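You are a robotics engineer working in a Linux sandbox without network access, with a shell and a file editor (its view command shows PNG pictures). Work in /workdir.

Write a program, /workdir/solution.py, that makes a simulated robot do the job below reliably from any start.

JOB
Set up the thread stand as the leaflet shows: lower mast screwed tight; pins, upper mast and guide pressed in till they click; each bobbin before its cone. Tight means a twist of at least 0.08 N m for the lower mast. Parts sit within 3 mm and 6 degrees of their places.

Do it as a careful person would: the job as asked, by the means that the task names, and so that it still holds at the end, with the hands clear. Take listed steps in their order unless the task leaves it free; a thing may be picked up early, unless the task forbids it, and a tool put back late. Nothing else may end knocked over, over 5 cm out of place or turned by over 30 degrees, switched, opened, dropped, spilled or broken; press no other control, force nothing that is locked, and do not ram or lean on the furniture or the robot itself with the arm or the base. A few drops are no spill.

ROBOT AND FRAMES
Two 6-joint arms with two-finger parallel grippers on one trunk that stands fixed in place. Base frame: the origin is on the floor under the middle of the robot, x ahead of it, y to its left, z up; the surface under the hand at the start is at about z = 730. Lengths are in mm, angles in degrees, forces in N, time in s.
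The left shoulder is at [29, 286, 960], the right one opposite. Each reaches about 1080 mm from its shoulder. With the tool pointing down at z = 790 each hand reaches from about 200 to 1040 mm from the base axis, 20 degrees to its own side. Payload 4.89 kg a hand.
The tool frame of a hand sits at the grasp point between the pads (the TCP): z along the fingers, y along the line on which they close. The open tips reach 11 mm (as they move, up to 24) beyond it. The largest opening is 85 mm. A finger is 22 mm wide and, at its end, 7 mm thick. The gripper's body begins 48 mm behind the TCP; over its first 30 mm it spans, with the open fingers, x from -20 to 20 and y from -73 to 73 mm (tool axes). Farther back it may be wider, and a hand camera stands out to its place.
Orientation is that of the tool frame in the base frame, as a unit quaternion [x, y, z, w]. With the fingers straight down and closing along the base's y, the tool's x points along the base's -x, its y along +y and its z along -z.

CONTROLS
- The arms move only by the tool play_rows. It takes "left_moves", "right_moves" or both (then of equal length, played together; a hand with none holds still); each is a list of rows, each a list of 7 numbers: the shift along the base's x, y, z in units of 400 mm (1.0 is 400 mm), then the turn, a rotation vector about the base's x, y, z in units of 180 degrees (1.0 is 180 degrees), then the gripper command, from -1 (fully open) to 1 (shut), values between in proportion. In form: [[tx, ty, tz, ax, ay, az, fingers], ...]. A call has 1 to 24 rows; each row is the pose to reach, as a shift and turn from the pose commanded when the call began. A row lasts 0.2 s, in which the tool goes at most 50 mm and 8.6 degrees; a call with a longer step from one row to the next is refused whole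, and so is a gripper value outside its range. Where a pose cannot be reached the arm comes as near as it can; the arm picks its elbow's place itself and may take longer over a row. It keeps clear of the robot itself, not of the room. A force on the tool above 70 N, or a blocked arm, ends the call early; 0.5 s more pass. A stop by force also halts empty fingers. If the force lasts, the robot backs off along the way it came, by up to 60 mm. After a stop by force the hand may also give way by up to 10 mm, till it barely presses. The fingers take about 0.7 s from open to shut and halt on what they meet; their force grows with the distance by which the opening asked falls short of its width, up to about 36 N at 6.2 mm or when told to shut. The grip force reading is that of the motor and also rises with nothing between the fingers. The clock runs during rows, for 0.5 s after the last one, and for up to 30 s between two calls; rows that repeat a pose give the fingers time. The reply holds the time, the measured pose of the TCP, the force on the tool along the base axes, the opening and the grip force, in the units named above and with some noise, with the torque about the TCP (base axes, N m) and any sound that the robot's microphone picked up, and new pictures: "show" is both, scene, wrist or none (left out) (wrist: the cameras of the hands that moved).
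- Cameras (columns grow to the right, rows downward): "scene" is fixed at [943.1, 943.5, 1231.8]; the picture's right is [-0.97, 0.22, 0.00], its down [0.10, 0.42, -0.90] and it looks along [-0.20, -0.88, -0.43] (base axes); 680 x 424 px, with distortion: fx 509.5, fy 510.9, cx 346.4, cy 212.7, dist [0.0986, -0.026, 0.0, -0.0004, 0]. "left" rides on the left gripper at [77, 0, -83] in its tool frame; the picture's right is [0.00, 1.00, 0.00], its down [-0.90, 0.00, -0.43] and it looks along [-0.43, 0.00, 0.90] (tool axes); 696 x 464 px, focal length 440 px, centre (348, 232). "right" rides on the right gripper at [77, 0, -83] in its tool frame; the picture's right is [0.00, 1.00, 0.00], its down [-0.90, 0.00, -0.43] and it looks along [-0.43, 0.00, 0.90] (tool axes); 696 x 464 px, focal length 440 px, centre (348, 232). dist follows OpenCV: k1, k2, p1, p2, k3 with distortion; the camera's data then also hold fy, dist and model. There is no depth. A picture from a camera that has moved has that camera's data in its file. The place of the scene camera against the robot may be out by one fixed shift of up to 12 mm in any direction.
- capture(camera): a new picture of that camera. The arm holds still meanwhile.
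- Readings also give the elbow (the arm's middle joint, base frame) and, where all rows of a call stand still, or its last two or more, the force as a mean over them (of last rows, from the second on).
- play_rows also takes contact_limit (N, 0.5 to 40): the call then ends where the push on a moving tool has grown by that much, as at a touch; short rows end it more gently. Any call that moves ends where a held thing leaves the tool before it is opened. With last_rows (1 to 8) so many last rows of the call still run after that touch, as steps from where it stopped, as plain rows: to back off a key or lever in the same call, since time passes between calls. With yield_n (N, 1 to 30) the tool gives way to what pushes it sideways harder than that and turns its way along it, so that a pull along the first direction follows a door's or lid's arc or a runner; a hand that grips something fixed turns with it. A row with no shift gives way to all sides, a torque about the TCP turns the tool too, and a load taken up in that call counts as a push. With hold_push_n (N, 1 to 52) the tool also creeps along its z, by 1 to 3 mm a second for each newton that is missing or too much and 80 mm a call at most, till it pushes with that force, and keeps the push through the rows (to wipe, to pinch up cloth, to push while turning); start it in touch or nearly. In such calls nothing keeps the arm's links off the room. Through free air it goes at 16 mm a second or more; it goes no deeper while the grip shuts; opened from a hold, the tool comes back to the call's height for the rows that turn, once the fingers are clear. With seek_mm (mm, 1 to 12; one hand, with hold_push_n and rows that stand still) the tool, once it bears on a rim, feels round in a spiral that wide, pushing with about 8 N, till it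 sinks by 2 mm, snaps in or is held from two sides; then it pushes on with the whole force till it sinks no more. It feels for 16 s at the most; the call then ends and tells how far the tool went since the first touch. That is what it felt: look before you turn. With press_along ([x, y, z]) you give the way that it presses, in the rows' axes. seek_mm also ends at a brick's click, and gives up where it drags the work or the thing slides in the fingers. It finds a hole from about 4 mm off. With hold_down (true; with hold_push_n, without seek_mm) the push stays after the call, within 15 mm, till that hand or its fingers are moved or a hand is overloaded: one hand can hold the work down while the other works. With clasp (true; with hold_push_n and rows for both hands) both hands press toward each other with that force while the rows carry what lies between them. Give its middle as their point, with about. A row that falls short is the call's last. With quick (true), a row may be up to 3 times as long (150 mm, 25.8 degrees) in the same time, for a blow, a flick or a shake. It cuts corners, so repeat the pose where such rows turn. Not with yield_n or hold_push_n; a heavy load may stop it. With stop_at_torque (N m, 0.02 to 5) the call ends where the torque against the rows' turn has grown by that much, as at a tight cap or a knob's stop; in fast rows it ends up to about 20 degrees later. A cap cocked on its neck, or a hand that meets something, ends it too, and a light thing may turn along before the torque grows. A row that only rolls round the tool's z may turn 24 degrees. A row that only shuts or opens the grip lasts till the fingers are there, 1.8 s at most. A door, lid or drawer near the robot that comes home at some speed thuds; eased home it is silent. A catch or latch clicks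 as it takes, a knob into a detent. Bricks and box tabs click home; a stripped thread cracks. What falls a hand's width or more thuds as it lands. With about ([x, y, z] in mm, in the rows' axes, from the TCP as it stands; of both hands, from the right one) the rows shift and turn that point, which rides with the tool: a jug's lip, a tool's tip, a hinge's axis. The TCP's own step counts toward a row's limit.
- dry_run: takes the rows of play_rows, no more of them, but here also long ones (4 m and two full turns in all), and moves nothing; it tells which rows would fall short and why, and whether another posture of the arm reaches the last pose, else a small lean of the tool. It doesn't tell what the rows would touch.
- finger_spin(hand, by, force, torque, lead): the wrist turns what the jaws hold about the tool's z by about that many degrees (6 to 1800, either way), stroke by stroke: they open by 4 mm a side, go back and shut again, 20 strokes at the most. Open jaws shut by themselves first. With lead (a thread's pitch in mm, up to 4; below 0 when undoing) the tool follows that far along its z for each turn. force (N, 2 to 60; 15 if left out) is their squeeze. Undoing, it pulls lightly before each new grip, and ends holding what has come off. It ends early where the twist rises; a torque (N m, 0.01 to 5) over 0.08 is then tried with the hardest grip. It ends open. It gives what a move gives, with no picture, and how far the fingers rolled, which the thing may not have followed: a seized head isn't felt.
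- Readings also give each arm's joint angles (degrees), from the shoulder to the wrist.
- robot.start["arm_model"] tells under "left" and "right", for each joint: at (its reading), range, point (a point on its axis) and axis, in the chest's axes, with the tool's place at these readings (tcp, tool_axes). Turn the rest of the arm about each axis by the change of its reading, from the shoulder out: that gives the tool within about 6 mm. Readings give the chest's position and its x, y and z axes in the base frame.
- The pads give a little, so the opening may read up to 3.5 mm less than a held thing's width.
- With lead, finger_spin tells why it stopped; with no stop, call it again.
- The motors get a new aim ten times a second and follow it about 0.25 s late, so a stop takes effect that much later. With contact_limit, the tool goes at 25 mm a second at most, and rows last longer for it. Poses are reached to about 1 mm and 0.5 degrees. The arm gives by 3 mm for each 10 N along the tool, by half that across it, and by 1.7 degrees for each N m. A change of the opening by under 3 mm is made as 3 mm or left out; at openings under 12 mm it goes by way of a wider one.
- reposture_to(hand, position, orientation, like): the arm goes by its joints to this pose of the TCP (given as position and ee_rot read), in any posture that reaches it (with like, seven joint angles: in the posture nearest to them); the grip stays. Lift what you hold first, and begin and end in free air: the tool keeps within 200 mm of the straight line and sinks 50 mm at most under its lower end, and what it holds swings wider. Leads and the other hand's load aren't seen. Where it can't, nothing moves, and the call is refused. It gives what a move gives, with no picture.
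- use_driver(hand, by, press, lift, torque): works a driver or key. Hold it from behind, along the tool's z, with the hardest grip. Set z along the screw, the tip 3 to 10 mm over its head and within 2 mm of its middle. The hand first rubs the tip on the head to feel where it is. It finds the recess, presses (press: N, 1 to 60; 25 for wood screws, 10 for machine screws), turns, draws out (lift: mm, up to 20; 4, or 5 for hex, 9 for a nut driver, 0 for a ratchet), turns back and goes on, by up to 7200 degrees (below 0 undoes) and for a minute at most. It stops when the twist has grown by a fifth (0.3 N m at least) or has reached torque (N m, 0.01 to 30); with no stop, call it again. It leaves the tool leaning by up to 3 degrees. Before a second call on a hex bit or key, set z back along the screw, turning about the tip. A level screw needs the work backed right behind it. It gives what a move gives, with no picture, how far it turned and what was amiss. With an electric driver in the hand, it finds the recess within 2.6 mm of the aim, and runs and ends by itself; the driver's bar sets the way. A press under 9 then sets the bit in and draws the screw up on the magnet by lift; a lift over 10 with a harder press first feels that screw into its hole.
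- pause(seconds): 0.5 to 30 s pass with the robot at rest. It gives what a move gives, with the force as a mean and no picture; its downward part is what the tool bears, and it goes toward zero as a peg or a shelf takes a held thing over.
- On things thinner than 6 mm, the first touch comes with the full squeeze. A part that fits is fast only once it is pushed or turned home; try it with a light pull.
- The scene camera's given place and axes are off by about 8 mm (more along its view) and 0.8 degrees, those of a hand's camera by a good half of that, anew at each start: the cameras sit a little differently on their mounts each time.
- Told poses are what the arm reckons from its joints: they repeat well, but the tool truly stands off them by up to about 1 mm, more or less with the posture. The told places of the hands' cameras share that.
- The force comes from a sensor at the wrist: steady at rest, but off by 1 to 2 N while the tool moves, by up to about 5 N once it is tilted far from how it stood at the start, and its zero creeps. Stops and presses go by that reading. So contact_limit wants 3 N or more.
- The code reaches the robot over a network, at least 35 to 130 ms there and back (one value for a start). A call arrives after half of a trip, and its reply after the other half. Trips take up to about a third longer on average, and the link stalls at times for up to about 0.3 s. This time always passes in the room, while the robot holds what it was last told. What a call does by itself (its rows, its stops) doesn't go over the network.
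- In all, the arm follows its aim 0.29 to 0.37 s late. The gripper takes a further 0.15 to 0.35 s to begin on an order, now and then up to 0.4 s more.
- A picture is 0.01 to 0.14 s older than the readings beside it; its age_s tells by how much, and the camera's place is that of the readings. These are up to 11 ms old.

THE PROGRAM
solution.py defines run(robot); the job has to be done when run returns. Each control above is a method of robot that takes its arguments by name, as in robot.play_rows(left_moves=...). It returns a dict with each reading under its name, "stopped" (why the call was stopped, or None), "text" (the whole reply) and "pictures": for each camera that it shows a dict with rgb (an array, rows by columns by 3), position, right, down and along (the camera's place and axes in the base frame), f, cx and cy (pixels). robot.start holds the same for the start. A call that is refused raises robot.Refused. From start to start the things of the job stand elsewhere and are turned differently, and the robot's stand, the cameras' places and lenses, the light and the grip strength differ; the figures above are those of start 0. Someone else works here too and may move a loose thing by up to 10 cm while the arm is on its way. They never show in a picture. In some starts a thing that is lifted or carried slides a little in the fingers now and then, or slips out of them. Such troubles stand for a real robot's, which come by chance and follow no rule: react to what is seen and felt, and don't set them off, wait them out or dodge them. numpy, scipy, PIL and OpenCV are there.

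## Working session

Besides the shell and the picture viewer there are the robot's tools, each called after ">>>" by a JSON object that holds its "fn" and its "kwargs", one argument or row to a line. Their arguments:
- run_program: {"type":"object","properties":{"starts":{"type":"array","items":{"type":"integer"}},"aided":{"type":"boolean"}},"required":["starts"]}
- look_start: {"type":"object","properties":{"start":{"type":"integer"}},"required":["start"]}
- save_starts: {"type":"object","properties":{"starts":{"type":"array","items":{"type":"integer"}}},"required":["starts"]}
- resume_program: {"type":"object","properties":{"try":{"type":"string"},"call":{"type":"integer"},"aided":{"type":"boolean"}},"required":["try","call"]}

Start 0 reads:
time_s: 0.0
left_position: [533.9, 172.0, 1037.4]
left_ee_rot: [0.0, 1.0, 0.0, 0.0]
left_ft_force: [0.0, 0.0, 0.0]
left_ft_torque: [0.0, 0.0, 0.0]
left_opening: 85.2
left_gripper_force: 0.1
left_joint angles: [13.1, 5.3, 0.0, 100.0, 105.3, 90.0, 13.1]
left_elbow: [97.0, 404.2, 1383.0]
right_position: [582.5, -181.3, 1075.7]
right_ee_rot: [0.0, 1.0, 0.0, -0.001]
right_ft_force: [0.0, 0.0, 0.0]
right_ft_torque: [0.0, 0.0, 0.0]
right_opening: 85.2
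right_gripper_force: 0.0
right_joint angles: [11.1, 9.7, 0.0, 89.2, 98.9, 90.0, 11.1]
right_elbow: [128.8, -398.9, 1378.8]
chest position: [-0.1, -0.0, 959.9]
chest axes: [[1.0, -0.0002, 0.0], [0.0002, 1.0, 0.0], [0.0, 0.0, 1.0]]
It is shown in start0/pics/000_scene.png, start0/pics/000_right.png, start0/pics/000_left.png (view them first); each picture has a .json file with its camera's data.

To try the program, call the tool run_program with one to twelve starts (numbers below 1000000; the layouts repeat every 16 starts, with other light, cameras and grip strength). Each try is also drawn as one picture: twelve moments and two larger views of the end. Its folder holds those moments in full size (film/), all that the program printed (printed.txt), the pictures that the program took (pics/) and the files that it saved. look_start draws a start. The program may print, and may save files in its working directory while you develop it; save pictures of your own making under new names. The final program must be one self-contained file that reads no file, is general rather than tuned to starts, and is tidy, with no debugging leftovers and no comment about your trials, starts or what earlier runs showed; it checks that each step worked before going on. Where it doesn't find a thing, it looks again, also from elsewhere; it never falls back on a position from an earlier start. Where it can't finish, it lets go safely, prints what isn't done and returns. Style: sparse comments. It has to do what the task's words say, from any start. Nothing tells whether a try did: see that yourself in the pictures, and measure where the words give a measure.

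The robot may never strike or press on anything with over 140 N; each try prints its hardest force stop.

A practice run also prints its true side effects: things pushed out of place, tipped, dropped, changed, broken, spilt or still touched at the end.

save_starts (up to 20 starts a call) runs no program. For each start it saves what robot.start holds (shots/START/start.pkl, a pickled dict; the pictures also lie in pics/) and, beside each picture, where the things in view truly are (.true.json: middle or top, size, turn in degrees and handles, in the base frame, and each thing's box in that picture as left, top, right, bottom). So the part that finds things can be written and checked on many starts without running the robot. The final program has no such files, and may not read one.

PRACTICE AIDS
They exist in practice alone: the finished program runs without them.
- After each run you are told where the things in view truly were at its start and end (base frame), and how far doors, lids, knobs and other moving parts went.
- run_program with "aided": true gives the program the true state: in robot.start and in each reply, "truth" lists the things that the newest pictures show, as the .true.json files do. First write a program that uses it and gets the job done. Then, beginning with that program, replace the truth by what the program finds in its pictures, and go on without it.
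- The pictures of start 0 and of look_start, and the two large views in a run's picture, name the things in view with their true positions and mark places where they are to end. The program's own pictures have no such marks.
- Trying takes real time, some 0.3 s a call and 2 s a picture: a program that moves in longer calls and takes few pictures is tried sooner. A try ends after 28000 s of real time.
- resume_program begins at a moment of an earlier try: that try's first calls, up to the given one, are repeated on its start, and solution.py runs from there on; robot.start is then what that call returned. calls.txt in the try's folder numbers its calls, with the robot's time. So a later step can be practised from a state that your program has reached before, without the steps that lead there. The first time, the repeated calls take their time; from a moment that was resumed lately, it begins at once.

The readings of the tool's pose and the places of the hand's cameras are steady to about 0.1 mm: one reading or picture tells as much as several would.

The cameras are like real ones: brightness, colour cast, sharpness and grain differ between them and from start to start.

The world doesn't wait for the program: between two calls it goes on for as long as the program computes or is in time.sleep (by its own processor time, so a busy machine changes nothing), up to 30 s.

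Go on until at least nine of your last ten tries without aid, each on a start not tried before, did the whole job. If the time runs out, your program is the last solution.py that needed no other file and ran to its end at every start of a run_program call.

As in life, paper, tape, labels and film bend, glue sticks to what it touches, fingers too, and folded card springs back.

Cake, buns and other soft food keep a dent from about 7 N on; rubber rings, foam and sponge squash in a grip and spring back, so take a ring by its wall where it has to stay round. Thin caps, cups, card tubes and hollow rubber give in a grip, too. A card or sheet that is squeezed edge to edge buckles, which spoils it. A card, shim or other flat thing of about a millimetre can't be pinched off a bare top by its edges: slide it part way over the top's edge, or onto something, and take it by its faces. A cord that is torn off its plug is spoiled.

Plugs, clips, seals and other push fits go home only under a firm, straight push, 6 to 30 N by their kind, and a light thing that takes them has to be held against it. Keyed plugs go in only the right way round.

```bash
cd /workdir; ls -laR . | head -60; for f in start0/pics/*.json; do echo $f; cat $f; echo; done; nproc; free -g; python3 -V; pip list 2>/dev/null
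```

```text
.:
total 16
drwxr-xr-x  4 agent agent 4096 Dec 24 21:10 .
drwxr-xr-x 22 root  root  4096 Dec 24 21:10 ..
drwxr-xr-x  2 agent agent 4096 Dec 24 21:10 pics
drwxr-xr-x  3 agent agent 4096 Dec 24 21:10 start0

./pics:
total 8
drwxr-xr-x 2 agent agent 4096 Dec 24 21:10 .
drwxr-xr-x 4 agent agent 4096 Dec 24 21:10 ..

./start0:
total 12
drwxr-xr-x 3 agent agent 4096 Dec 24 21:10 .
drwxr-xr-x 4 agent agent 4096 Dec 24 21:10 ..
drwxr-xr-x 2 agent agent 4096 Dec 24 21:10 pics

./start0/pics:
total 1312
drwxr-xr-x 2 agent agent   4096 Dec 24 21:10 .
drwxr-xr-x 3 agent agent   4096 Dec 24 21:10 ..
-rw-r--r-- 1 agent agent    193 Jan  1  1970 000_left.json
-rw-r--r-- 1 agent agent 469959 Jan  1  1970 000_left.png
-rw-r--r-- 1 agent agent    194 Jan  1  1970 000_right.json
-rw-r--r-- 1 agent agent 438584 Jan  1  1970 000_right.png
-rw-r--r-- 1 agent agent    270 Jan  1  1970 000_scene.json
-rw-r--r-- 1 agent agent 408393 Jan  1  1970 000_scene.png
start0/pics/000_left.json
{"position": [456.4, 172.1, 1120.0], "right": [-0.0005, 1.0, 0.0005], "down": [0.9031, 0.0003, 0.4295], "along": [0.4295, 0.0006, -0.9031], "f": 439.6, "cx": 348.0, "cy": 232.0, "age_s": 0.035}
start0/pics/000_right.json
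{"position": [505.1, -181.2, 1158.1], "right": [-0.0002, 1.0, 0.0011], "down": [0.9036, -0.0003, 0.4283], "along": [0.4283, 0.001, -0.9036], "f": 439.6, "cx": 348.0, "cy": 232.0, "age_s": 0.039}
start0/pics/000_scene.json
{"position": [943.1, 943.5, 1231.8], "right": [-0.9748, 0.2231, 0.0], "down": [0.0959, 0.419, -0.9029], "along": [-0.2014, -0.8802, -0.4298], "f": 509.5, "cx": 346.4, "cy": 212.7, "fy": 510.9, "dist": [0.0986, -0.026, 0.0, -0.0004, 0], "model": "radial", "age_s": 0.017}
2
               total        used        free      shared  buff/cache   available
Mem:               3           0           3           0           0           3
Swap:              0           0           0
Python 3.13.15
```

View /workdir/start0/pics/000_scene.png

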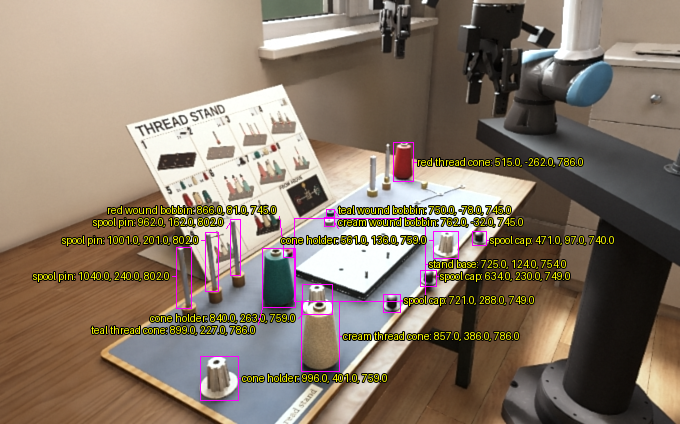

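View /workdir/start0/pics/000_right.png

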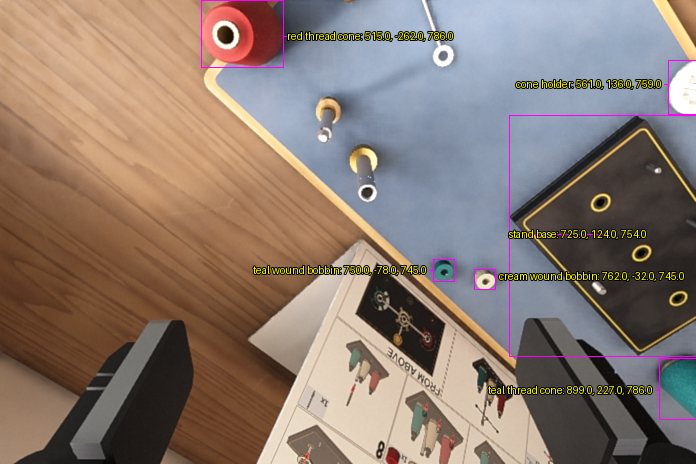

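View /workdir/start0/pics/000_left.png

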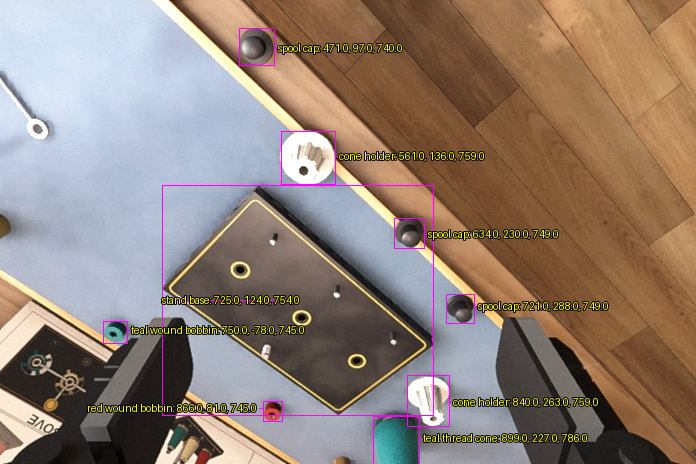

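>>> {"fn": "save_starts", "kwargs": {
  "starts": [0,1,2,3,4,5,6,7,8,9,10,11,12,13,14,15]
}}

```text
shots/0: start.pkl, pics/000_scene.true.json, pics/000_right.true.json, pics/000_left.true.json
shots/1: start.pkl, pics/000_scene.true.json, pics/000_right.true.json, pics/000_left.true.json
shots/2: start.pkl, pics/000_scene.true.json, pics/000_right.true.json, pics/000_left.true.json
shots/3: start.pkl, pics/000_scene.true.json, pics/000_right.true.json, pics/000_left.true.json
shots/4: start.pkl, pics/000_scene.true.json, pics/000_right.true.json, pics/000_left.true.json
shots/5: start.pkl, pics/000_scene.true.json, pics/000_right.true.json, pics/000_left.true.json
shots/6: start.pkl, pics/000_scene.true.json, pics/000_right.true.json, pics/000_left.true.json
shots/7: start.pkl, pics/000_scene.true.json, pics/000_right.true.json, pics/000_left.true.json
shots/8: start.pkl, pics/000_scene.true.json, pics/000_right.true.json, pics/000_left.true.json
shots/9: start.pkl, pics/000_scene.true.json, pics/000_right.true.json, pics/000_left.true.json
shots/10: start.pkl, pics/000_scene.true.json, pics/000_right.true.json, pics/000_left.true.json
shots/11: start.pkl, pics/000_scene.true.json, pics/000_right.true.json, pics/000_left.true.json
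shots/12: start.pkl, pics/000_scene.true.json, pics/000_right.true.json, pics/000_left.true.json
shots/13: start.pkl, pics/000_scene.true.json, pics/000_right.true.json, pics/000_left.true.json
shots/14: start.pkl, pics/000_scene.true.json, pics/000_right.true.json, pics/000_left.true.json
shots/15: start.pkl, pics/000_scene.true.json, pics/000_right.true.json, pics/000_left.true.json
```

```bash
cd /workdir; ls -R shots | head -40; ls pics | head; python3 -c "
import numpy,scipy,cv2,PIL;print(numpy.__version__,scipy.__version__,cv2.__version__,PIL.__version__)"; which gcc g++ cc; python3 -c "import torch"; python3 -c "import sklearn"; python3 -c "import matplotlib"
```

```text
shots:
0
1
10
11
12
13
14
15
2
3
4
5
6
7
8
9

shots/0:
pics
start.pkl

shots/0/pics:
000_left.json
000_left.png
000_left.true.json
000_right.json
000_right.png
000_right.true.json
000_scene.json
000_scene.png
000_scene.true.json

shots/1:
pics
start.pkl

shots/1/pics:
000_left.json
000_left.png
2.3.5 1.16.1 4.12.0 12.3.0which: no gcc in (/usr/local/sbin:/usr/local/bin:/usr/sbin:/usr/bin:/sbin:/bin)
which: no g++ in (/usr/local/sbin:/usr/local/bin:/usr/sbin:/usr/bin:/sbin:/bin)
which: no cc in (/usr/local/sbin:/usr/local/bin:/usr/sbin:/usr/bin:/sbin:/bin)
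Traceback (most recent call last):
  File "<string>", line 1, in <module>
    import torch
ModuleNotFoundError: No module named 'torch'
Traceback (most recent call last):
  File "<string>", line 1, in <module>
    import sklearn
ModuleNotFoundError: No module named 'sklearn'
Traceback (most recent call last):
  File "<string>", line 1, in <module>
    import matplotlib
ModuleNotFoundError: No module named 'matplotlib'
```

```bash
cd /workdir; cat shots/0/pics/000_scene.true.json; echo; cat shots/0/pics/000_left.true.json; echo;  cat shots/0/pics/000_right.true.json; python3 -c "
import pickle
d=pickle.load(open('shots/0/start.pkl','rb'))
for k,v in d.items():
    if k!='pictures': print(k,v)
for k,v in d['pictures'].items(): print(k,{a:(b if a!='rgb' else b.shape) for a,b in v.items()})
"
python3 -c "
from PIL import Image
for k in range(0,16,4):
    im=Image.new('RGB',(1360,848))
    for i in range(4):
        im.paste(Image.open(f'shots/{k+i}/pics/000_scene.png'),((i%2)*680,(i//2)*424))
    im.save(f'/tmp/m{k}.png')
"
```

```text
{"time_s": 0.0, "things": [{"name": "stand base", "centre": [725.0, 124.0, 754.0], "size": [246.0, 146.0, 31.0], "yaw": -135.0, "tilt": 0, "foot_top_z": [739.0, 770.0], "box": [294, 218, 425, 301]}, {"name": "cone holder", "centre": [840.0, 263.0, 759.0], "size": [48.0, 48.0, 40.0], "yaw": -131.0, "tilt": 0, "foot_top_z": [739.0, 779.0], "box": [302, 284, 332, 314]}, {"name": "red thread cone", "centre": [515.0, -262.0, 786.0], "size": [54.0, 54.0, 95.0], "yaw": -139.0, "tilt": 0, "foot_top_z": [739.0, 834.0], "box": [393, 142, 413, 181]}, {"name": "spool cap", "centre": [471.0, 97.0, 740.0], "size": [27.0, 28.0, 21.0], "yaw": -7.0, "tilt": 0, "foot_top_z": [730.0, 751.0], "box": [472, 231, 486, 245]}, {"name": "red wound bobbin", "centre":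 [866.0, 81.0, 745.0], "size": [20.0, 21.0, 12.0], "yaw": -135.0, "tilt": 0, "foot_top_z": [739.0, 751.0], "box": [283, 248, 293, 257]}, {"name": "cone holder", "centre": [996.0, 401.0, 759.0], "size": [48.0, 48.0, 40.0], "yaw": 120.0, "tilt": 0, "foot_top_z": [739.0, 779.0], "box": [200, 356, 238, 400]}, {"name": "cream thread cone", "centre": [857.0, 386.0, 786.0], "size": [54.0, 54.0, 95.0], "yaw": -113.0, "tilt": 0, "foot_top_z": [739.0, 834.0], "box": [301, 301, 339, 371]}, {"name": "spool cap", "centre": [634.0, 230.0, 749.0], "size": [27.0, 28.0, 21.0], "yaw": -163.0, "tilt": 0, "foot_top_z": [739.0, 760.0], "box": [420, 270, 436, 286]}, {"name": "cream wound bobbin", "centre": [762.0, -32.0, 745.0], "size": [20.0, 21.0, 12.0], "yaw": -150.0, "tilt": 0, "foot_top_z": [739.0, 751.0], "box": [324, 217, 334, 226]}, {"name": "cone holder", "centre": [561.0, 136.0, 759.0], "size": [48.0, 48.0, 40.0], "yaw": -40.0, "tilt": 0, "foot_top_z": [739.0, 779.0], "box": [433, 231, 458, 258]}, {"name": "teal thread cone", "centre": [899.0, 227.0, 786.0], "size": [54.0, 54.0, 95.0], "yaw": 45.0, "tilt": 0, "foot_top_z": [739.0, 834.0], "box": [262, 248, 295, 307]}, {"name": "spool cap", "centre": [721.0, 288.0, 749.0], "size": [27.0, 28.0, 21.0], "yaw": -56.0, "tilt": 0, "foot_top_z": [739.0, 760.0], "box": [383, 294, 400, 312]}, {"name": "teal wound bobbin", "centre": [750.0, -78.0, 745.0], "size": [20.0, 21.0, 12.0], "yaw": -18.0, "tilt": 0, "foot_top_z": [739.0, 751.0], "box": [326, 209, 334, 217]}, {"name": "spool pin", "centre": [1040.0, 240.0, 802.0], "size": [8.0, 8.0, 126.0], "yaw": -135.0, "tilt": 0, "foot_top_z": [739.0, 865.0], "box": [176, 247, 191, 308]}, {"name": "spool pin", "centre": [1001.0, 201.0, 802.0], "size": [8.0, 8.0, 126.0], "yaw": -135.0, "tilt": 0, "foot_top_z":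 [739.0, 865.0], "box": [205, 232, 218, 291]}, {"name": "spool pin", "centre": [962.0, 162.0, 802.0], "size": [8.0, 8.0, 126.0], "yaw": -135.0, "tilt": 0, "foot_top_z": [739.0, 865.0], "box": [230, 219, 240, 275]}]}
{"time_s": 0.0, "things": [{"name": "stand base", "centre": [725.0, 124.0, 754.0], "size": [246.0, 146.0, 31.0], "yaw": -135.0, "tilt": 0, "foot_top_z": [739.0, 770.0], "box": [162, 185, 433, 415]}, {"name": "cone holder", "centre": [840.0, 263.0, 759.0], "size": [48.0, 48.0, 40.0], "yaw": -131.0, "tilt": 0, "foot_top_z": [739.0, 779.0], "box": [407, 375, 449, 426]}, {"name": "red thread cone", "centre": [515.0, -262.0, 786.0], "size": [54.0, 54.0, 95.0], "yaw": -139.0, "tilt": 0, "foot_top_z": [739.0, 834.0]}, {"name": "spool cap", "centre": [471.0, 97.0, 740.0], "size": [27.0, 28.0, 21.0], "yaw": -7.0, "tilt": 0, "foot_top_z": [730.0, 751.0], "box": [239, 28, 274, 65]}, {"name": "red wound bobbin", "centre": [866.0, 81.0, 745.0], "size": [20.0, 21.0, 12.0], "yaw": -135.0, "tilt": 0, "foot_top_z": [739.0, 751.0], "box": [263, 401, 282, 421]}, {"name": "cone holder", "centre": [996.0, 401.0, 759.0], "size": [48.0, 48.0, 40.0], "yaw": 120.0, "tilt": 0, "foot_top_z": [739.0, 779.0]}, {"name": "cream thread cone", "centre": [857.0, 386.0, 786.0], "size": [54.0, 54.0, 95.0], "yaw": -113.0, "tilt": 0, "foot_top_z": [739.0, 834.0]}, {"name": "spool cap", "centre": [634.0, 230.0, 749.0], "size": [27.0, 28.0, 21.0], "yaw": -163.0, "tilt": 0, "foot_top_z": [739.0, 760.0], "box": [394, 218, 424, 248]}, {"name": "cream wound bobbin", "centre": [762.0, -32.0, 745.0], "size": [20.0, 21.0, 12.0], "yaw": -150.0, "tilt": 0, "foot_top_z": [739.0, 751.0]}, {"name": "cone holder", "centre": [561.0, 136.0, 759.0], "size": [48.0, 48.0, 40.0], "yaw": -40.0, "tilt": 0, "foot_top_z":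 [739.0, 779.0], "box": [281, 131, 335, 184]}, {"name": "teal thread cone", "centre": [899.0, 227.0, 786.0], "size": [54.0, 54.0, 95.0], "yaw": 45.0, "tilt": 0, "foot_top_z": [739.0, 834.0], "box": [373, 416, 419, 464]}, {"name": "spool cap", "centre": [721.0, 288.0, 749.0], "size": [27.0, 28.0, 21.0], "yaw": -56.0, "tilt": 0, "foot_top_z": [739.0, 760.0], "box": [446, 294, 474, 323]}, {"name": "teal wound bobbin", "centre": [750.0, -78.0, 745.0], "size": [20.0, 21.0, 12.0], "yaw": -18.0, "tilt": 0, "foot_top_z": [739.0, 751.0], "box": [103, 321, 127, 343]}, {"name": "spool pin", "centre": [1040.0, 240.0, 802.0], "size": [8.0, 8.0, 126.0], "yaw": -135.0, "tilt": 0, "foot_top_z": [739.0, 865.0]}, {"name": "spool pin", "centre": [1001.0, 201.0, 802.0], "size": [8.0, 8.0, 126.0], "yaw": -135.0, "tilt": 0, "foot_top_z": [739.0, 865.0]}, {"name": "spool pin", "centre": [962.0, 162.0, 802.0], "size": [8.0, 8.0, 126.0], "yaw": -135.0, "tilt": 0, "foot_top_z": [739.0, 865.0]}]}
{"time_s": 0.0, "things": [{"name": "stand base", "centre": [725.0, 124.0, 754.0], "size": [246.0, 146.0, 31.0], "yaw": -135.0, "tilt": 0, "foot_top_z": [739.0, 770.0], "box": [509, 115, 696, 356]}, {"name": "cone holder", "centre": [840.0, 263.0, 759.0], "size": [48.0, 48.0, 40.0], "yaw": -131.0, "tilt": 0, "foot_top_z": [739.0, 779.0]}, {"name": "red thread cone", "centre": [515.0, -262.0, 786.0], "size": [54.0, 54.0, 95.0], "yaw": -139.0, "tilt": 0, "foot_top_z": [739.0, 834.0], "box": [201, 0, 283, 67]}, {"name": "spool cap", "centre": [471.0, 97.0, 740.0], "size": [27.0, 28.0, 21.0], "yaw": -7.0, "tilt": 0, "foot_top_z": [730.0, 751.0]}, {"name": "red wound bobbin", "centre": [866.0, 81.0, 745.0], "size": [20.0, 21.0, 12.0], "yaw": -135.0, "tilt": 0, "foot_top_z": [739.0, 751.0]}, {"name": "cone holder",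 "centre": [996.0, 401.0, 759.0], "size": [48.0, 48.0, 40.0], "yaw": 120.0, "tilt": 0, "foot_top_z": [739.0, 779.0]}, {"name": "cream thread cone", "centre": [857.0, 386.0, 786.0], "size": [54.0, 54.0, 95.0], "yaw": -113.0, "tilt": 0, "foot_top_z": [739.0, 834.0]}, {"name": "spool cap", "centre": [634.0, 230.0, 749.0], "size": [27.0, 28.0, 21.0], "yaw": -163.0, "tilt": 0, "foot_top_z": [739.0, 760.0]}, {"name": "cream wound bobbin", "centre": [762.0, -32.0, 745.0], "size": [20.0, 21.0, 12.0], "yaw": -150.0, "tilt": 0, "foot_top_z": [739.0, 751.0], "box": [474, 269, 495, 289]}, {"name": "cone holder", "centre": [561.0, 136.0, 759.0], "size": [48.0, 48.0, 40.0], "yaw": -40.0, "tilt": 0, "foot_top_z": [739.0, 779.0], "box": [668, 60, 696, 114]}, {"name": "teal thread cone", "centre": [899.0, 227.0, 786.0], "size": [54.0, 54.0, 95.0], "yaw": 45.0, "tilt": 0, "foot_top_z": [739.0, 834.0], "box": [659, 358, 696, 419]}, {"name": "spool cap", "centre": [721.0, 288.0, 749.0], "size": [27.0, 28.0, 21.0], "yaw": -56.0, "tilt": 0, "foot_top_z": [739.0, 760.0]}, {"name": "teal wound bobbin", "centre": [750.0, -78.0, 745.0], "size": [20.0, 21.0, 12.0], "yaw": -18.0, "tilt": 0, "foot_top_z": [739.0, 751.0], "box": [433, 259, 454, 281]}, {"name": "spool pin", "centre": [1040.0, 240.0, 802.0], "size": [8.0, 8.0, 126.0], "yaw": -135.0, "tilt": 0, "foot_top_z": [739.0, 865.0]}, {"name": "spool pin", "centre": [1001.0, 201.0, 802.0], "size": [8.0, 8.0, 126.0], "yaw": -135.0, "tilt": 0, "foot_top_z": [739.0, 865.0]}, {"name": "spool pin", "centre": [962.0, 162.0, 802.0], "size": [8.0, 8.0, 126.0], "yaw": -135.0, "tilt": 0, "foot_top_z": [739.0, 865.0]}]}stopped None
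text time_s: 0.0
left_position: [533.9, 172.0, 1037.4]
left_ee_rot: [0.0, 1.0, 0.0, 0.0]
left_ft_force: [0.0, 0.0, 0.0]
left_ft_torque: [0.0, 0.0, 0.0]
left_opening: 85.2
left_gripper_force: 0.1
left_joint angles: [13.1, 5.3, 0.0, 100.0, 105.3, 90.0, 13.1]
left_elbow: [97.0, 404.2, 1383.0]
right_position: [582.5, -181.3, 1075.7]
right_ee_rot: [0.0, 1.0, 0.0, -0.001]
right_ft_force: [0.0, 0.0, 0.0]
right_ft_torque: [0.0, 0.0, 0.0]
right_opening: 85.2
right_gripper_force: 0.0
right_joint angles: [11.1, 9.7, 0.0, 89.2, 98.9, 90.0, 11.1]
right_elbow: [128.8, -398.9, 1378.8]
chest position: [-0.1, -0.0, 959.9]
chest axes: [[1.0, -0.0002, 0.0], [0.0002, 1.0, 0.0], [0.0, 0.0, 1.0]]
time_s 0.0
left_position [533.9, 172.0, 1037.4]
left_ee_rot [0.0, 1.0, 0.0, 0.0]
left_ft_force [0.0, 0.0, 0.0]
left_ft_torque [0.0, 0.0, 0.0]
left_opening 85.2
left_gripper_force 0.1
left_joint angles [13.1, 5.3, 0.0, 100.0, 105.3, 90.0, 13.1]
left_elbow [97.0, 404.2, 1383.0]
right_position [582.5, -181.3, 1075.7]
right_ee_rot [0.0, 1.0, 0.0, -0.001]
right_ft_force [0.0, 0.0, 0.0]
right_ft_torque [0.0, 0.0, 0.0]
right_opening 85.2
right_gripper_force 0.0
right_joint angles [11.1, 9.7, 0.0, 89.2, 98.9, 90.0, 11.1]
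right_elbow [128.8, -398.9, 1378.8]
chest position [-0.1, -0.0, 959.9]
chest axes [[1.0, -0.0002, 0.0], [0.0002, 1.0, 0.0], [0.0, 0.0, 1.0]]
arm_model {'left': {'at': [13.09, 5.33, 0.0, 100.0, 105.33, 89.98, 13.12], 'range': [[-170.0, 170.0], [-95.0, 112.0], [0.0, 0.0], [2.0, 164.0], [-66.0, 273.0], [-170.0, 170.0], [-175.0, 175.0]], 'point': [[60.0, 420.0, 0.0], [28.7, 285.6, 0.0], [28.7, 285.6, 0.0], [96.9, 404.2, 423.2], [465.1, 318.6, 319.6], [436.3, 194.9, 319.6], [533.7, 172.2, 219.6]], 'axis': [[0.0, 0.0, -1.0], [0.2265, 0.974, 0.0], [0.0, 0.0, 0.0], [0.2265, 0.974, 0.0], [-0.2265, -0.974, 0.0], [0.974, -0.2265, 0.0001], [0.0, 0.0003, 1.0]], 'slides': [False, False, False, False, False, False, False], 'tcp': [533.7, 172.2, 77.5], 'tool_axes': [[-1.0, -0.0005, 0.0], [-0.0005, 1.0, -0.0003], [0.0, -0.0003, -1.0]]}, 'right': {'at': [11.07, 9.74, 0.0, 89.24, 98.92, 89.98, 11.05], 'range': [[-170.0, 170.0], [-95.0, 112.0], [0.0, 0.0], [2.0, 164.0], [-66.0, 273.0], [-170.0, 170.0], [-175.0, 175.0]], 'point': [[60.0, -420.0, 0.0], [33.5, -284.6, 0.0], [33.5, -284.6, 0.0], [129.2, -399.3, 418.9], [509.2, -325.0, 357.7], [484.8, -200.4, 357.7], [582.9, -181.2, 257.6]], 'axis': [[0.0, 0.0, 1.0], [-0.1919, 0.9814, 0.0], [0.0, 0.0, 0.0], [-0.1919, 0.9814, 0.0], [0.1919, -0.9814, 0.0], [-0.9814, -0.1919, 0.001], [-0.001, 0.0002, -1.0]], 'slides': [False, False, False, False, False, False, False], 'tcp': [582.7, -181.1, 115.6], 'tool_axes': [[-1.0, -0.0002, 0.001], [-0.0002, 1.0, 0.0002], [-0.001, 0.0002, -1.0]]}}
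scene {'position': array([ 943.1,  943.5, 1231.8]), 'right': array([-0.9748,  0.2231,  0.    ]), 'down': array([ 0.0959,  0.419 , -0.9029]), 'along': array([-0.2014, -0.8802, -0.4298]), 'f': 509.5, 'cx': 346.4, 'cy': 212.7, 'fy': 510.9, 'dist': array([ 0.0986, -0.026 ,  0.    , -0.0004,  0.    ]), 'model': 'radial', 'age_s': 0.017, 'rgb': (424, 680, 3)}
right {'position': array([ 505.1, -181.2, 1158.1]), 'right': array([-2.0e-04,  1.0e+00,  1.1e-03]), 'down': array([ 9.036e-01, -3.000e-04,  4.283e-01]), 'along': array([ 0.4283,  0.001 , -0.9036]), 'f': 439.6, 'cx': 348.0, 'cy': 232.0, 'age_s': 0.039, 'rgb': (464, 696, 3)}
left {'position': array([ 456.4,  172.1, 1120. ]), 'right': array([-5.e-04,  1.e+00,  5.e-04]), 'down': array([9.031e-01, 3.000e-04, 4.295e-01]), 'along': array([ 4.295e-01,  6.000e-04, -9.031e-01]), 'f': 439.6, 'cx': 348.0, 'cy': 232.0, 'age_s': 0.035, 'rgb': (464, 696, 3)}
```

View /tmp/m0.png

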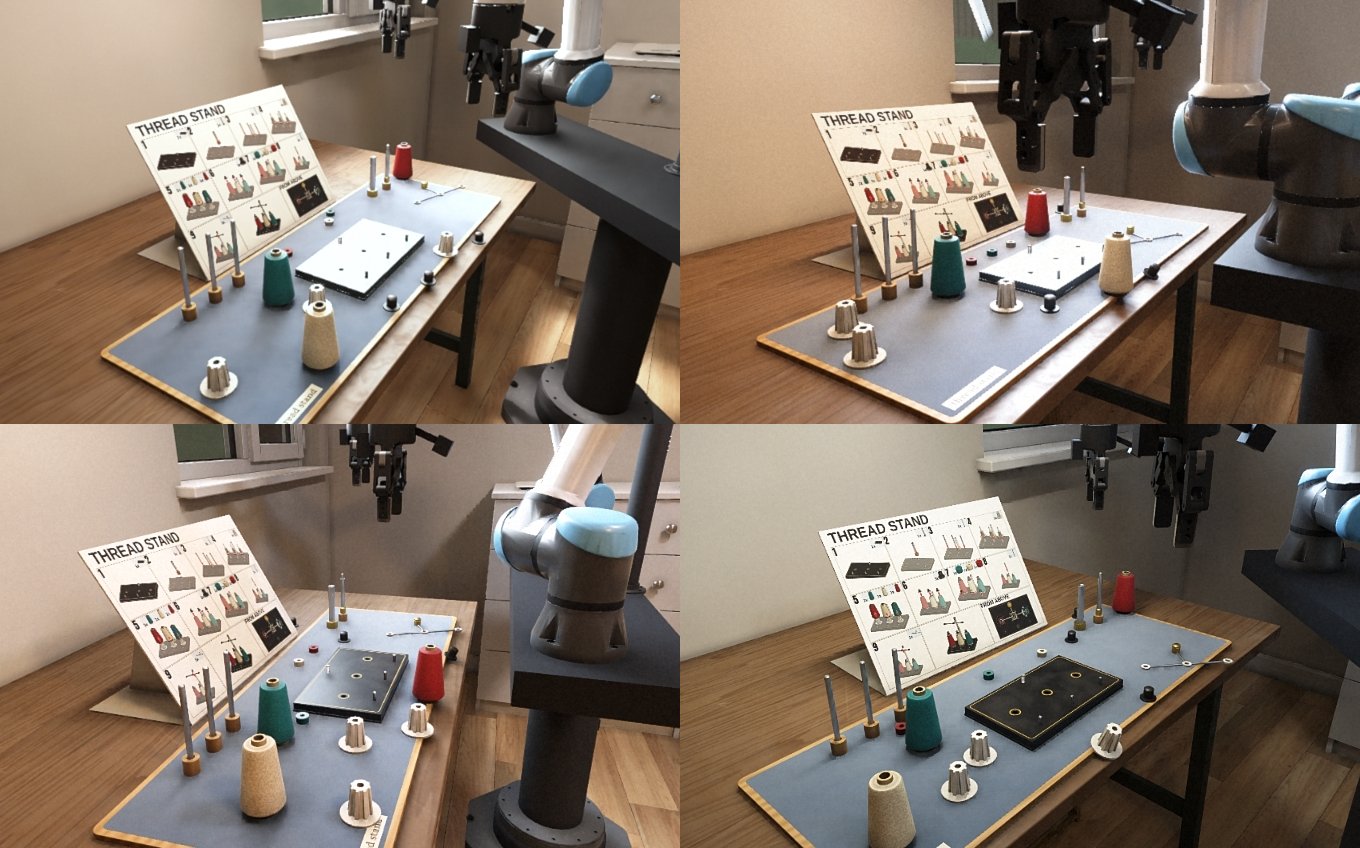

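View /tmp/m4.png

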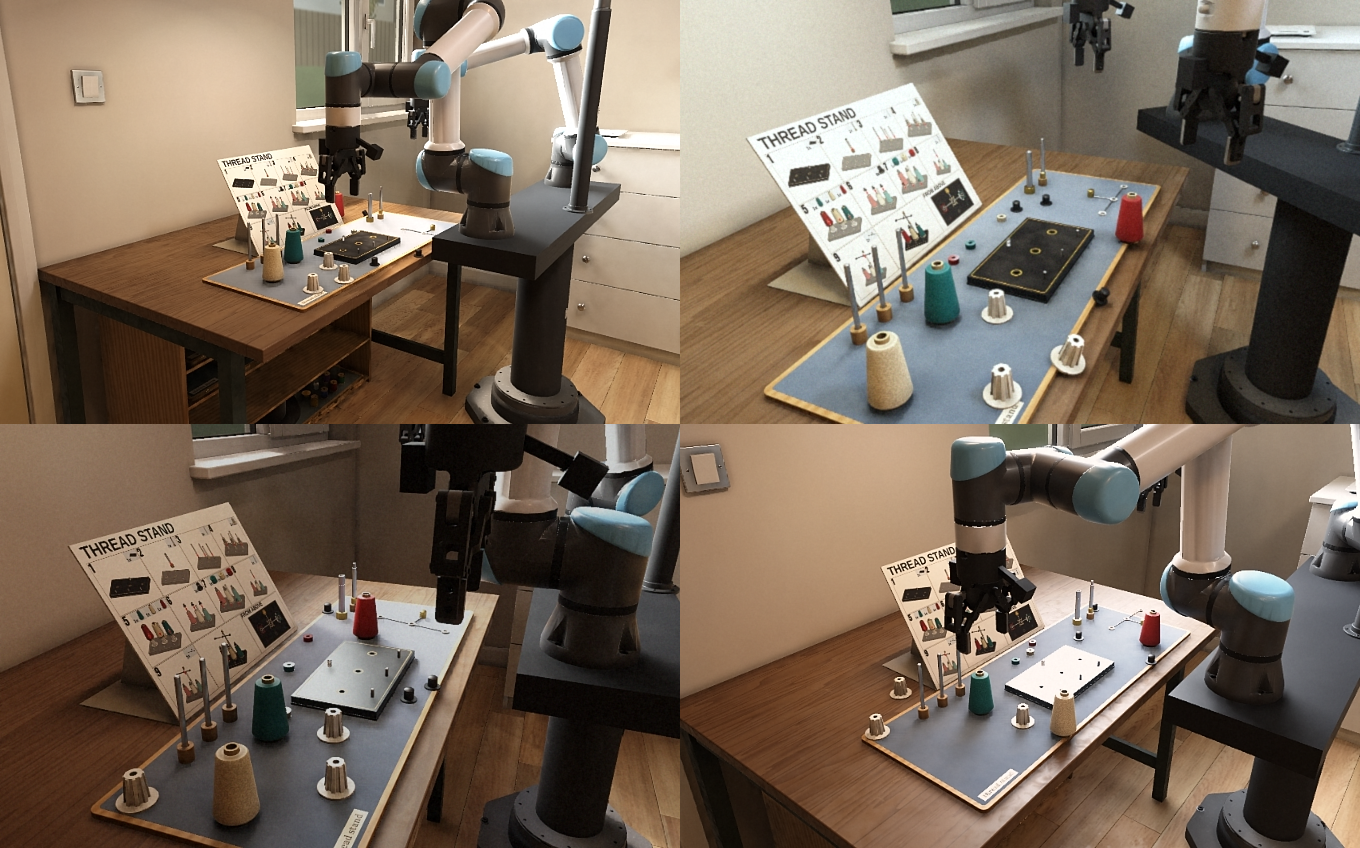

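View /tmp/m8.png

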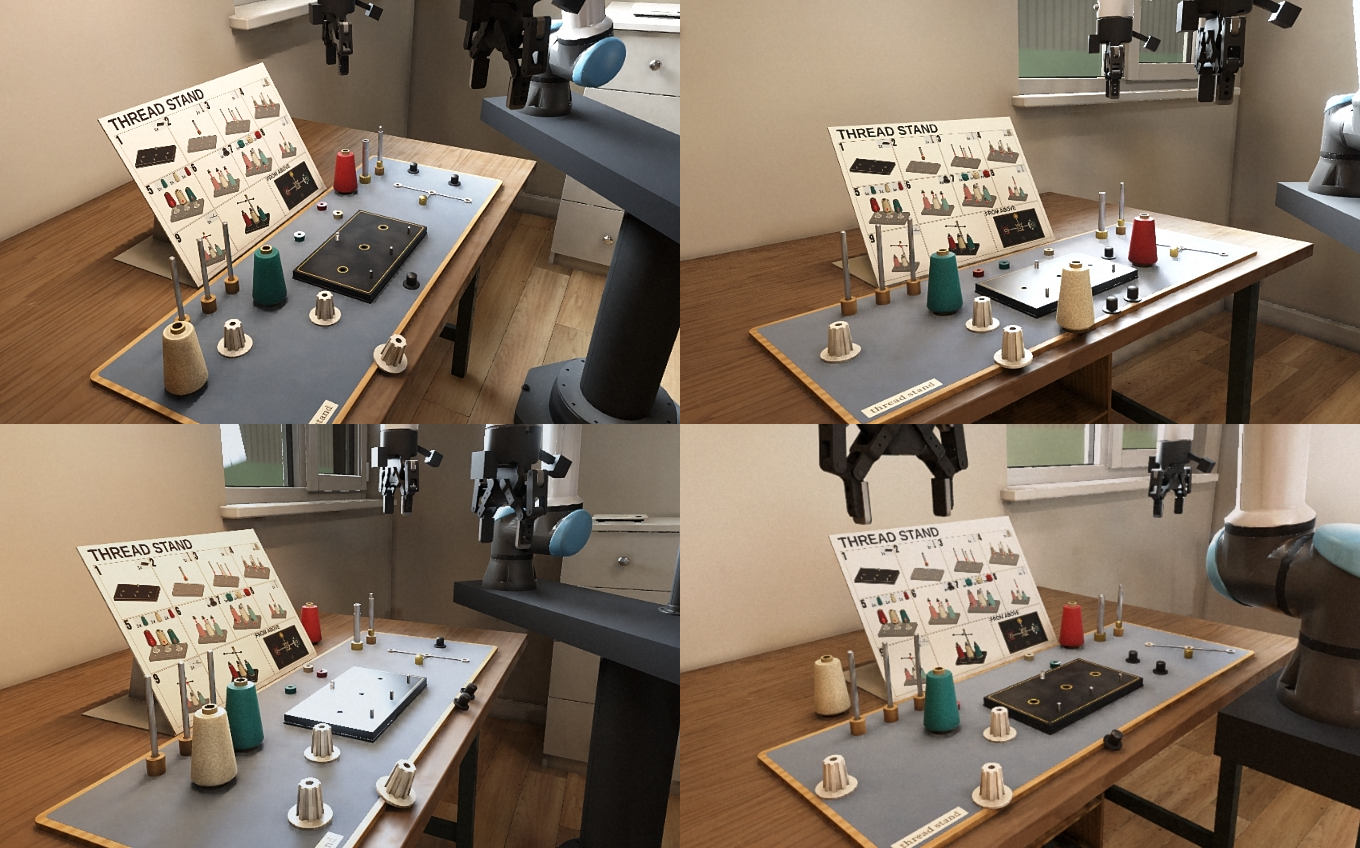

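View /tmp/m12.png

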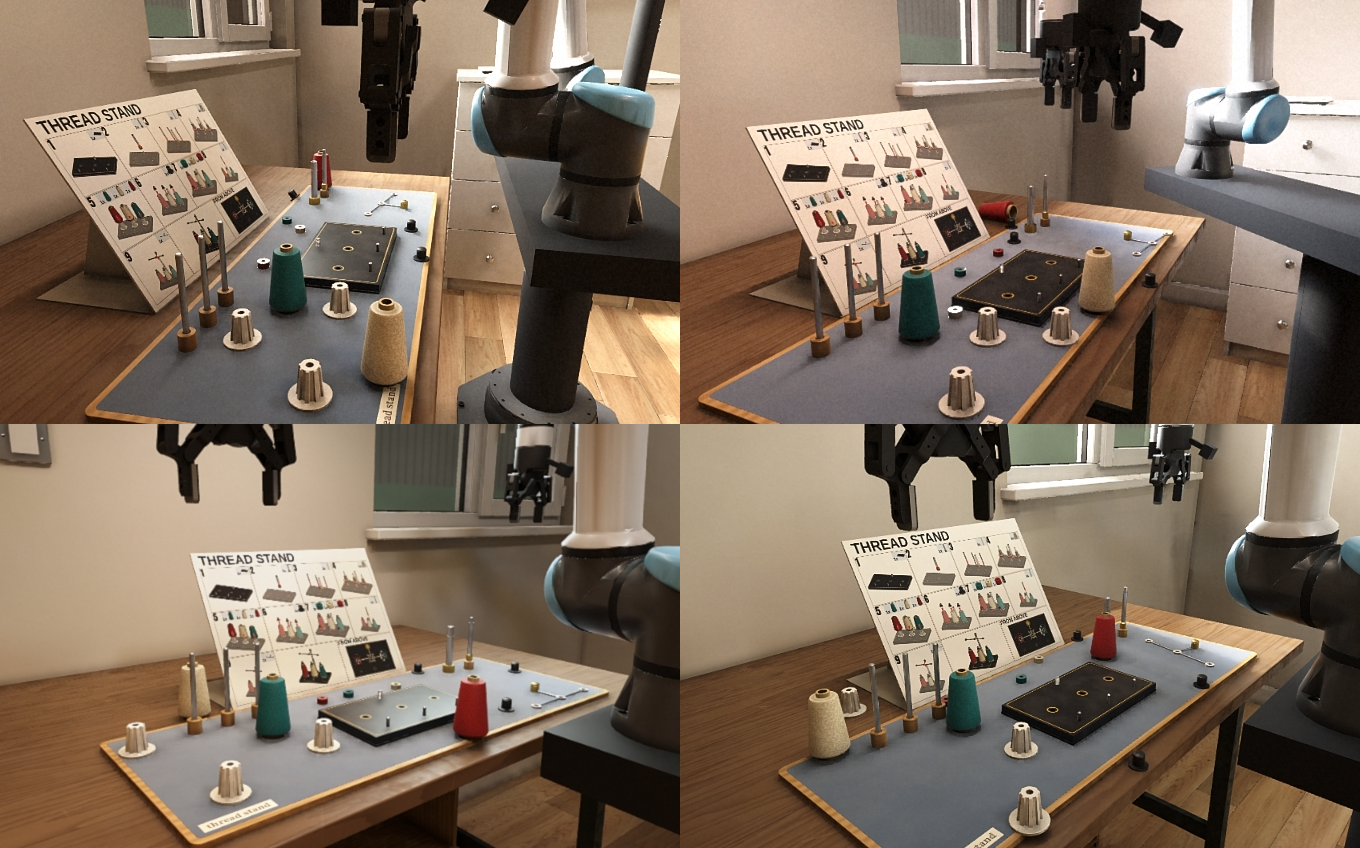

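```bash
cd /workdir; cat > /tmp/tab.py <<'E'
import json,pickle,numpy as np
for s in range(16):
    th={}
    for c in ['scene','left','right']:
        T=json.load(open(f'shots/{s}/pics/000_{c}.true.json'))['things']
        for t in T: th[(t['name'],tuple(t['centre']))]=t
    d=pickle.load(open(f'shots/{s}/start.pkl','rb'))
    b=[t for t in th.values() if t['name']=='stand base'][0]
    a=np.radians(b['yaw']); R=np.array([[np.cos(a),np.sin(a)],[-np.sin(a),np.cos(a)]])
    print('== ',s,'base',b['centre'],b['yaw'],'L',d['left_position'],'R',d['right_position'],d['chest position'], len(th))
    out=[]
    for t in sorted(th.values(),key=lambda t:t['name']):
        if t is b: continue
        p=R@(np.array(t['centre'][:2])-b['centre'][:2])
        out.append(f"{t['name'].replace('thread ','').replace('wound ','').replace('spool ','').replace('cone holder','hold')}({p[0]:.0f},{p[1]:.0f},{t['foot_top_z'][0]:.0f}{',T%d'%t['tilt'] if t['tilt'] else ''})")
    print('   ',' '.join(out))
E
python3 /tmp/tab.py
```

```text
==  0 base [725.0, 124.0, 754.0] -135.0 L [533.9, 172.0, 1037.4] R [582.5, -181.3, 1075.7] [-0.1, -0.0, 959.9] 16
    hold(-180,-17,739) hold(-387,-4,739) hold(107,-124,739) cream cone(-279,-92,739) cream bobbin(84,136,739) red cone(421,124,739) red bobbin(-69,130,739) cap(199,-161,730) cap(-11,-139,739) cap(-113,-119,739) pin(-305,141,739) pin(-250,141,739) pin(-194,141,739) teal cone(-196,50,739) teal bobbin(125,161,739)
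==  1 base [424.0, 554.0, 754.0] -90.0 L [207.0, 924.7, 1002.6] R [471.8, 49.7, 1077.2] [0.1, 0.0, 960.0] 16
    hold(-182,-25,739) hold(-391,29,739) hold(-356,103,739) cream cone(-43,-131,739) cream bobbin(50,130,739) red cone(149,133,739) red bobbin(-70,130,739) cap(334,183,739) cap(-155,-81,739) cap(65,-150,729,T27) pin(-305,140,739) pin(-250,140,739) pin(-195,140,739) teal cone(-191,77,739) teal bobbin(-10,130,739)
==  2 base [425.0, 550.0, 754.0] -90.0 L [384.7, 485.6, 1033.9] R [560.9, 5.6, 1048.5] [0.0, -0.0, 959.9] 16
    hold(-189,-50,739) hold(-326,-94,739) hold(-126,-129,739) cream cone(-346,19,739) cream bobbin(50,130,739) red cone(-20,-130,739) red bobbin(122,126,739) cap(198,83,739) cap(282,237,730) cap(179,-152,728,T24) pin(-305,140,739) pin(-250,140,739) pin(-195,140,739) teal cone(-206,65,739) teal bobbin(-149,46,739)
==  3 base [747.0, 93.0, 754.0] -134.0 L [612.2, 244.0, 1070.1] R [618.8, -298.3, 994.5] [0.1, -0.1, 960.0] 16
    hold(-182,-24,739) hold(-39,-152,727,T18) hold(-249,-54,739) cream cone(-358,-60,739) cream bobbin(122,115,739) red cone(420,118,739) red bobbin(-217,112,739) cap(215,113,739) cap(325,179,739) cap(119,-123,739) pin(-305,140,739) pin(-251,140,739) pin(-196,141,739) teal cone(-215,60,739) teal bobbin(-10,130,739)
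==  4 base [375.0, 600.0, 754.0] -90.0 L [207.5, 919.5, 980.5] R [471.5, 50.5, 1014.5] [-0.1, 0.2, 960.0] 16
    hold(-182,-25,739) hold(-332,-90,739) hold(-238,-114,739) cream cone(-336,32,739) cream bobbin(127,102,739) red cone(282,280,730) red bobbin(81,169,739) cap(-94,-114,739) cap(341,197,727,T38) cap(63,-165,730) pin(-305,140,739) pin(-250,140,739) pin(-195,140,739) teal cone(-199,81,739) teal bobbin(-10,130,739)
==  5 base [760.0, 88.0, 754.0] -135.0 L [582.4, 295.8, 990.3] R [533.0, -173.6, 1024.9] [0.1, 0.1, 960.2] 16
    hold(-178,-14,739) hold(-320,-95,739) hold(-229,-153,727,T17) cream cone(-378,29,739) cream bobbin(115,128,739) red cone(136,-137,739) red bobbin(-71,130,739) cap(231,75,739) cap(-73,-148,729,T31) cap(175,122,739) pin(-305,140,739) pin(-250,140,739) pin(-195,140,739) teal cone(-216,60,739) teal bobbin(-10,130,739)
==  6 base [425.0, 550.0, 754.0] -90.0 L [207.1, 915.7, 1037.0] R [471.0, 52.7, 1070.1] [-0.0, -0.0, 960.0] 16
    hold(-182,-25,739) hold(-397,144,739) hold(-294,-73,739) cream cone(-380,18,739) cream bobbin(-160,65,739) red cone(190,50,739) red bobbin(127,153,739) cap(-40,-102,739) cap(17,-129,739) cap(301,180,739) pin(-305,140,739) pin(-250,140,739) pin(-195,140,739) teal cone(-215,60,739) teal bobbin(-10,130,739)
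==  7 base [425.0, 550.0, 754.0] -90.0 L [349.7, 896.8, 1010.0] R [465.1, 91.7, 1050.8] [-0.0, -0.0, 959.9] 16
    hold(-195,-37,739) hold(-400,170,739) hold(-268,255,730) cream cone(-170,-120,739) cream bobbin(50,130,739) red cone(287,-83,739) red bobbin(93,156,739) cap(198,80,739) cap(199,-131,739) cap(387,145,739) pin(-305,140,739) pin(-250,140,739) pin(-195,140,739) teal cone(-215,60,739) teal bobbin(-10,130,739)
==  8 base [725.0, 53.0, 754.0] -135.0 L [619.8, 242.3, 1080.3] R [673.0, -297.8, 992.5] [-0.0, -0.0, 959.8] 16
    hold(-182,-25,739) hold(-297,54,739) hold(-217,-153,728,T16) cream cone(-381,64,739) cream bobbin(99,107,739) red cone(212,151,739) red bobbin(115,155,739) cap(380,59,739) cap(-45,-109,739) cap(360,-47,739) pin(-304,140,739) pin(-250,140,739) pin(-195,140,739) teal cone(-186,73,739) teal bobbin(-10,130,739)
==  9 base [744.0, 86.0, 754.0] -134.0 L [533.1, 173.0, 1050.2] R [629.8, -278.2, 1044.8] [0.0, -0.3, 959.9] 16
    hold(-194,-37,739) hold(-225,-138,739) hold(-372,23,739) cream cone(-103,-131,739) cream bobbin(106,130,739) red cone(189,-33,739) red bobbin(-71,129,739) cap(-21,-130,739) cap(175,36,739) cap(37,-124,739) pin(-306,138,739) pin(-251,139,739) pin(-196,139,739) teal cone(-201,44,739) teal bobbin(-11,130,739)
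==  10 base [725.0, 124.0, 754.0] -135.0 L [525.8, 193.0, 1003.8] R [532.6, -175.1, 1034.2] [0.0, 0.0, 959.9] 16
    hold(-182,-25,739) hold(-307,-78,739) hold(-223,-149,727,T19) cream cone(-291,62,739) cream bobbin(100,158,739) red cone(299,267,730) red bobbin(85,120,739) cap(70,-151,729,T26) cap(119,-150,728,T28) cap(371,-24,739) pin(-305,141,739) pin(-250,141,739) pin(-194,141,739) teal cone(-203,84,739) teal bobbin(-10,130,739)
==  11 base [425.0, 550.0, 754.0] -90.0 L [350.4, 893.4, 1075.1] R [560.2, 25.8, 994.6] [-0.1, 0.0, 959.8] 16
    hold(-171,-18,739) hold(-397,31,739) hold(-282,-122,739) cream cone(-288,247,730) cream bobbin(83,165,739) red cone(201,154,739) red bobbin(-162,98,739) cap(200,-59,739) cap(214,10,739) cap(-74,-151,728,T25) pin(-305,140,739) pin(-250,140,739) pin(-195,140,739) teal cone(-215,60,739) teal bobbin(85,99,739)
==  12 base [461.0, 519.0, 754.0] -90.0 L [349.4, 902.1, 1029.4] R [470.8, 58.9, 1086.8] [-0.1, -0.1, 960.1] 16
    hold(-181,-26,739) hold(-361,-33,739) hold(-278,79,739) cream cone(-310,-106,739) cream bobbin(96,117,739) red cone(395,151,739) red bobbin(-70,130,739) cap(308,199,728,T37) cap(156,-96,739) cap(21,-126,739) pin(-305,139,739) pin(-250,139,739) pin(-195,139,739) teal cone(-188,48,739) teal bobbin(139,158,739)
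==  13 base [725.0, 53.0, 754.0] -135.0 L [681.8, 202.1, 1024.5] R [576.3, -220.0, 1015.7] [-0.0, 0.1, 959.8] 16
    hold(-182,-25,739) hold(-137,-110,739) hold(-320,-74,739) cream cone(-31,-123,739) cream bobbin(-146,49,739) red cone(339,255,713,T96) red bobbin(107,121,739) cap(193,132,739) cap(281,185,739) cap(120,-165,730) pin(-305,139,739) pin(-250,140,739) pin(-195,140,739) teal cone(-214,60,739) teal bobbin(-10,130,739)
==  14 base [425.0, 550.0, 754.0] -90.0 L [350.3, 891.4, 1088.9] R [559.2, 36.1, 1064.6] [0.2, 0.2, 960.1] 16
    hold(-182,-25,739) hold(-353,-70,739) hold(-397,123,739) cream cone(-268,225,730) cream bobbin(95,112,739) red cone(24,-126,739) red bobbin(-70,130,739) cap(214,168,739) cap(170,-87,739) cap(392,50,739) pin(-305,140,739) pin(-250,140,739) pin(-195,140,739) teal cone(-215,60,739) teal bobbin(-10,130,739)
==  15 base [425.0, 550.0, 754.0] -90.0 L [350.8, 888.8, 1088.5] R [558.4, 46.3, 1030.4] [-0.0, -0.1, 960.0] 16
    hold(-182,-25,739) hold(-269,275,730) hold(-286,-132,739) cream cone(-362,172,739) cream bobbin(84,167,739) red cone(192,85,739) red bobbin(-161,163,739) cap(196,-122,739) cap(242,188,739) cap(-91,-162,730) pin(-305,140,739) pin(-250,140,739) pin(-195,140,739) teal cone(-191,86,739) teal bobbin(-10,130,739)
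```

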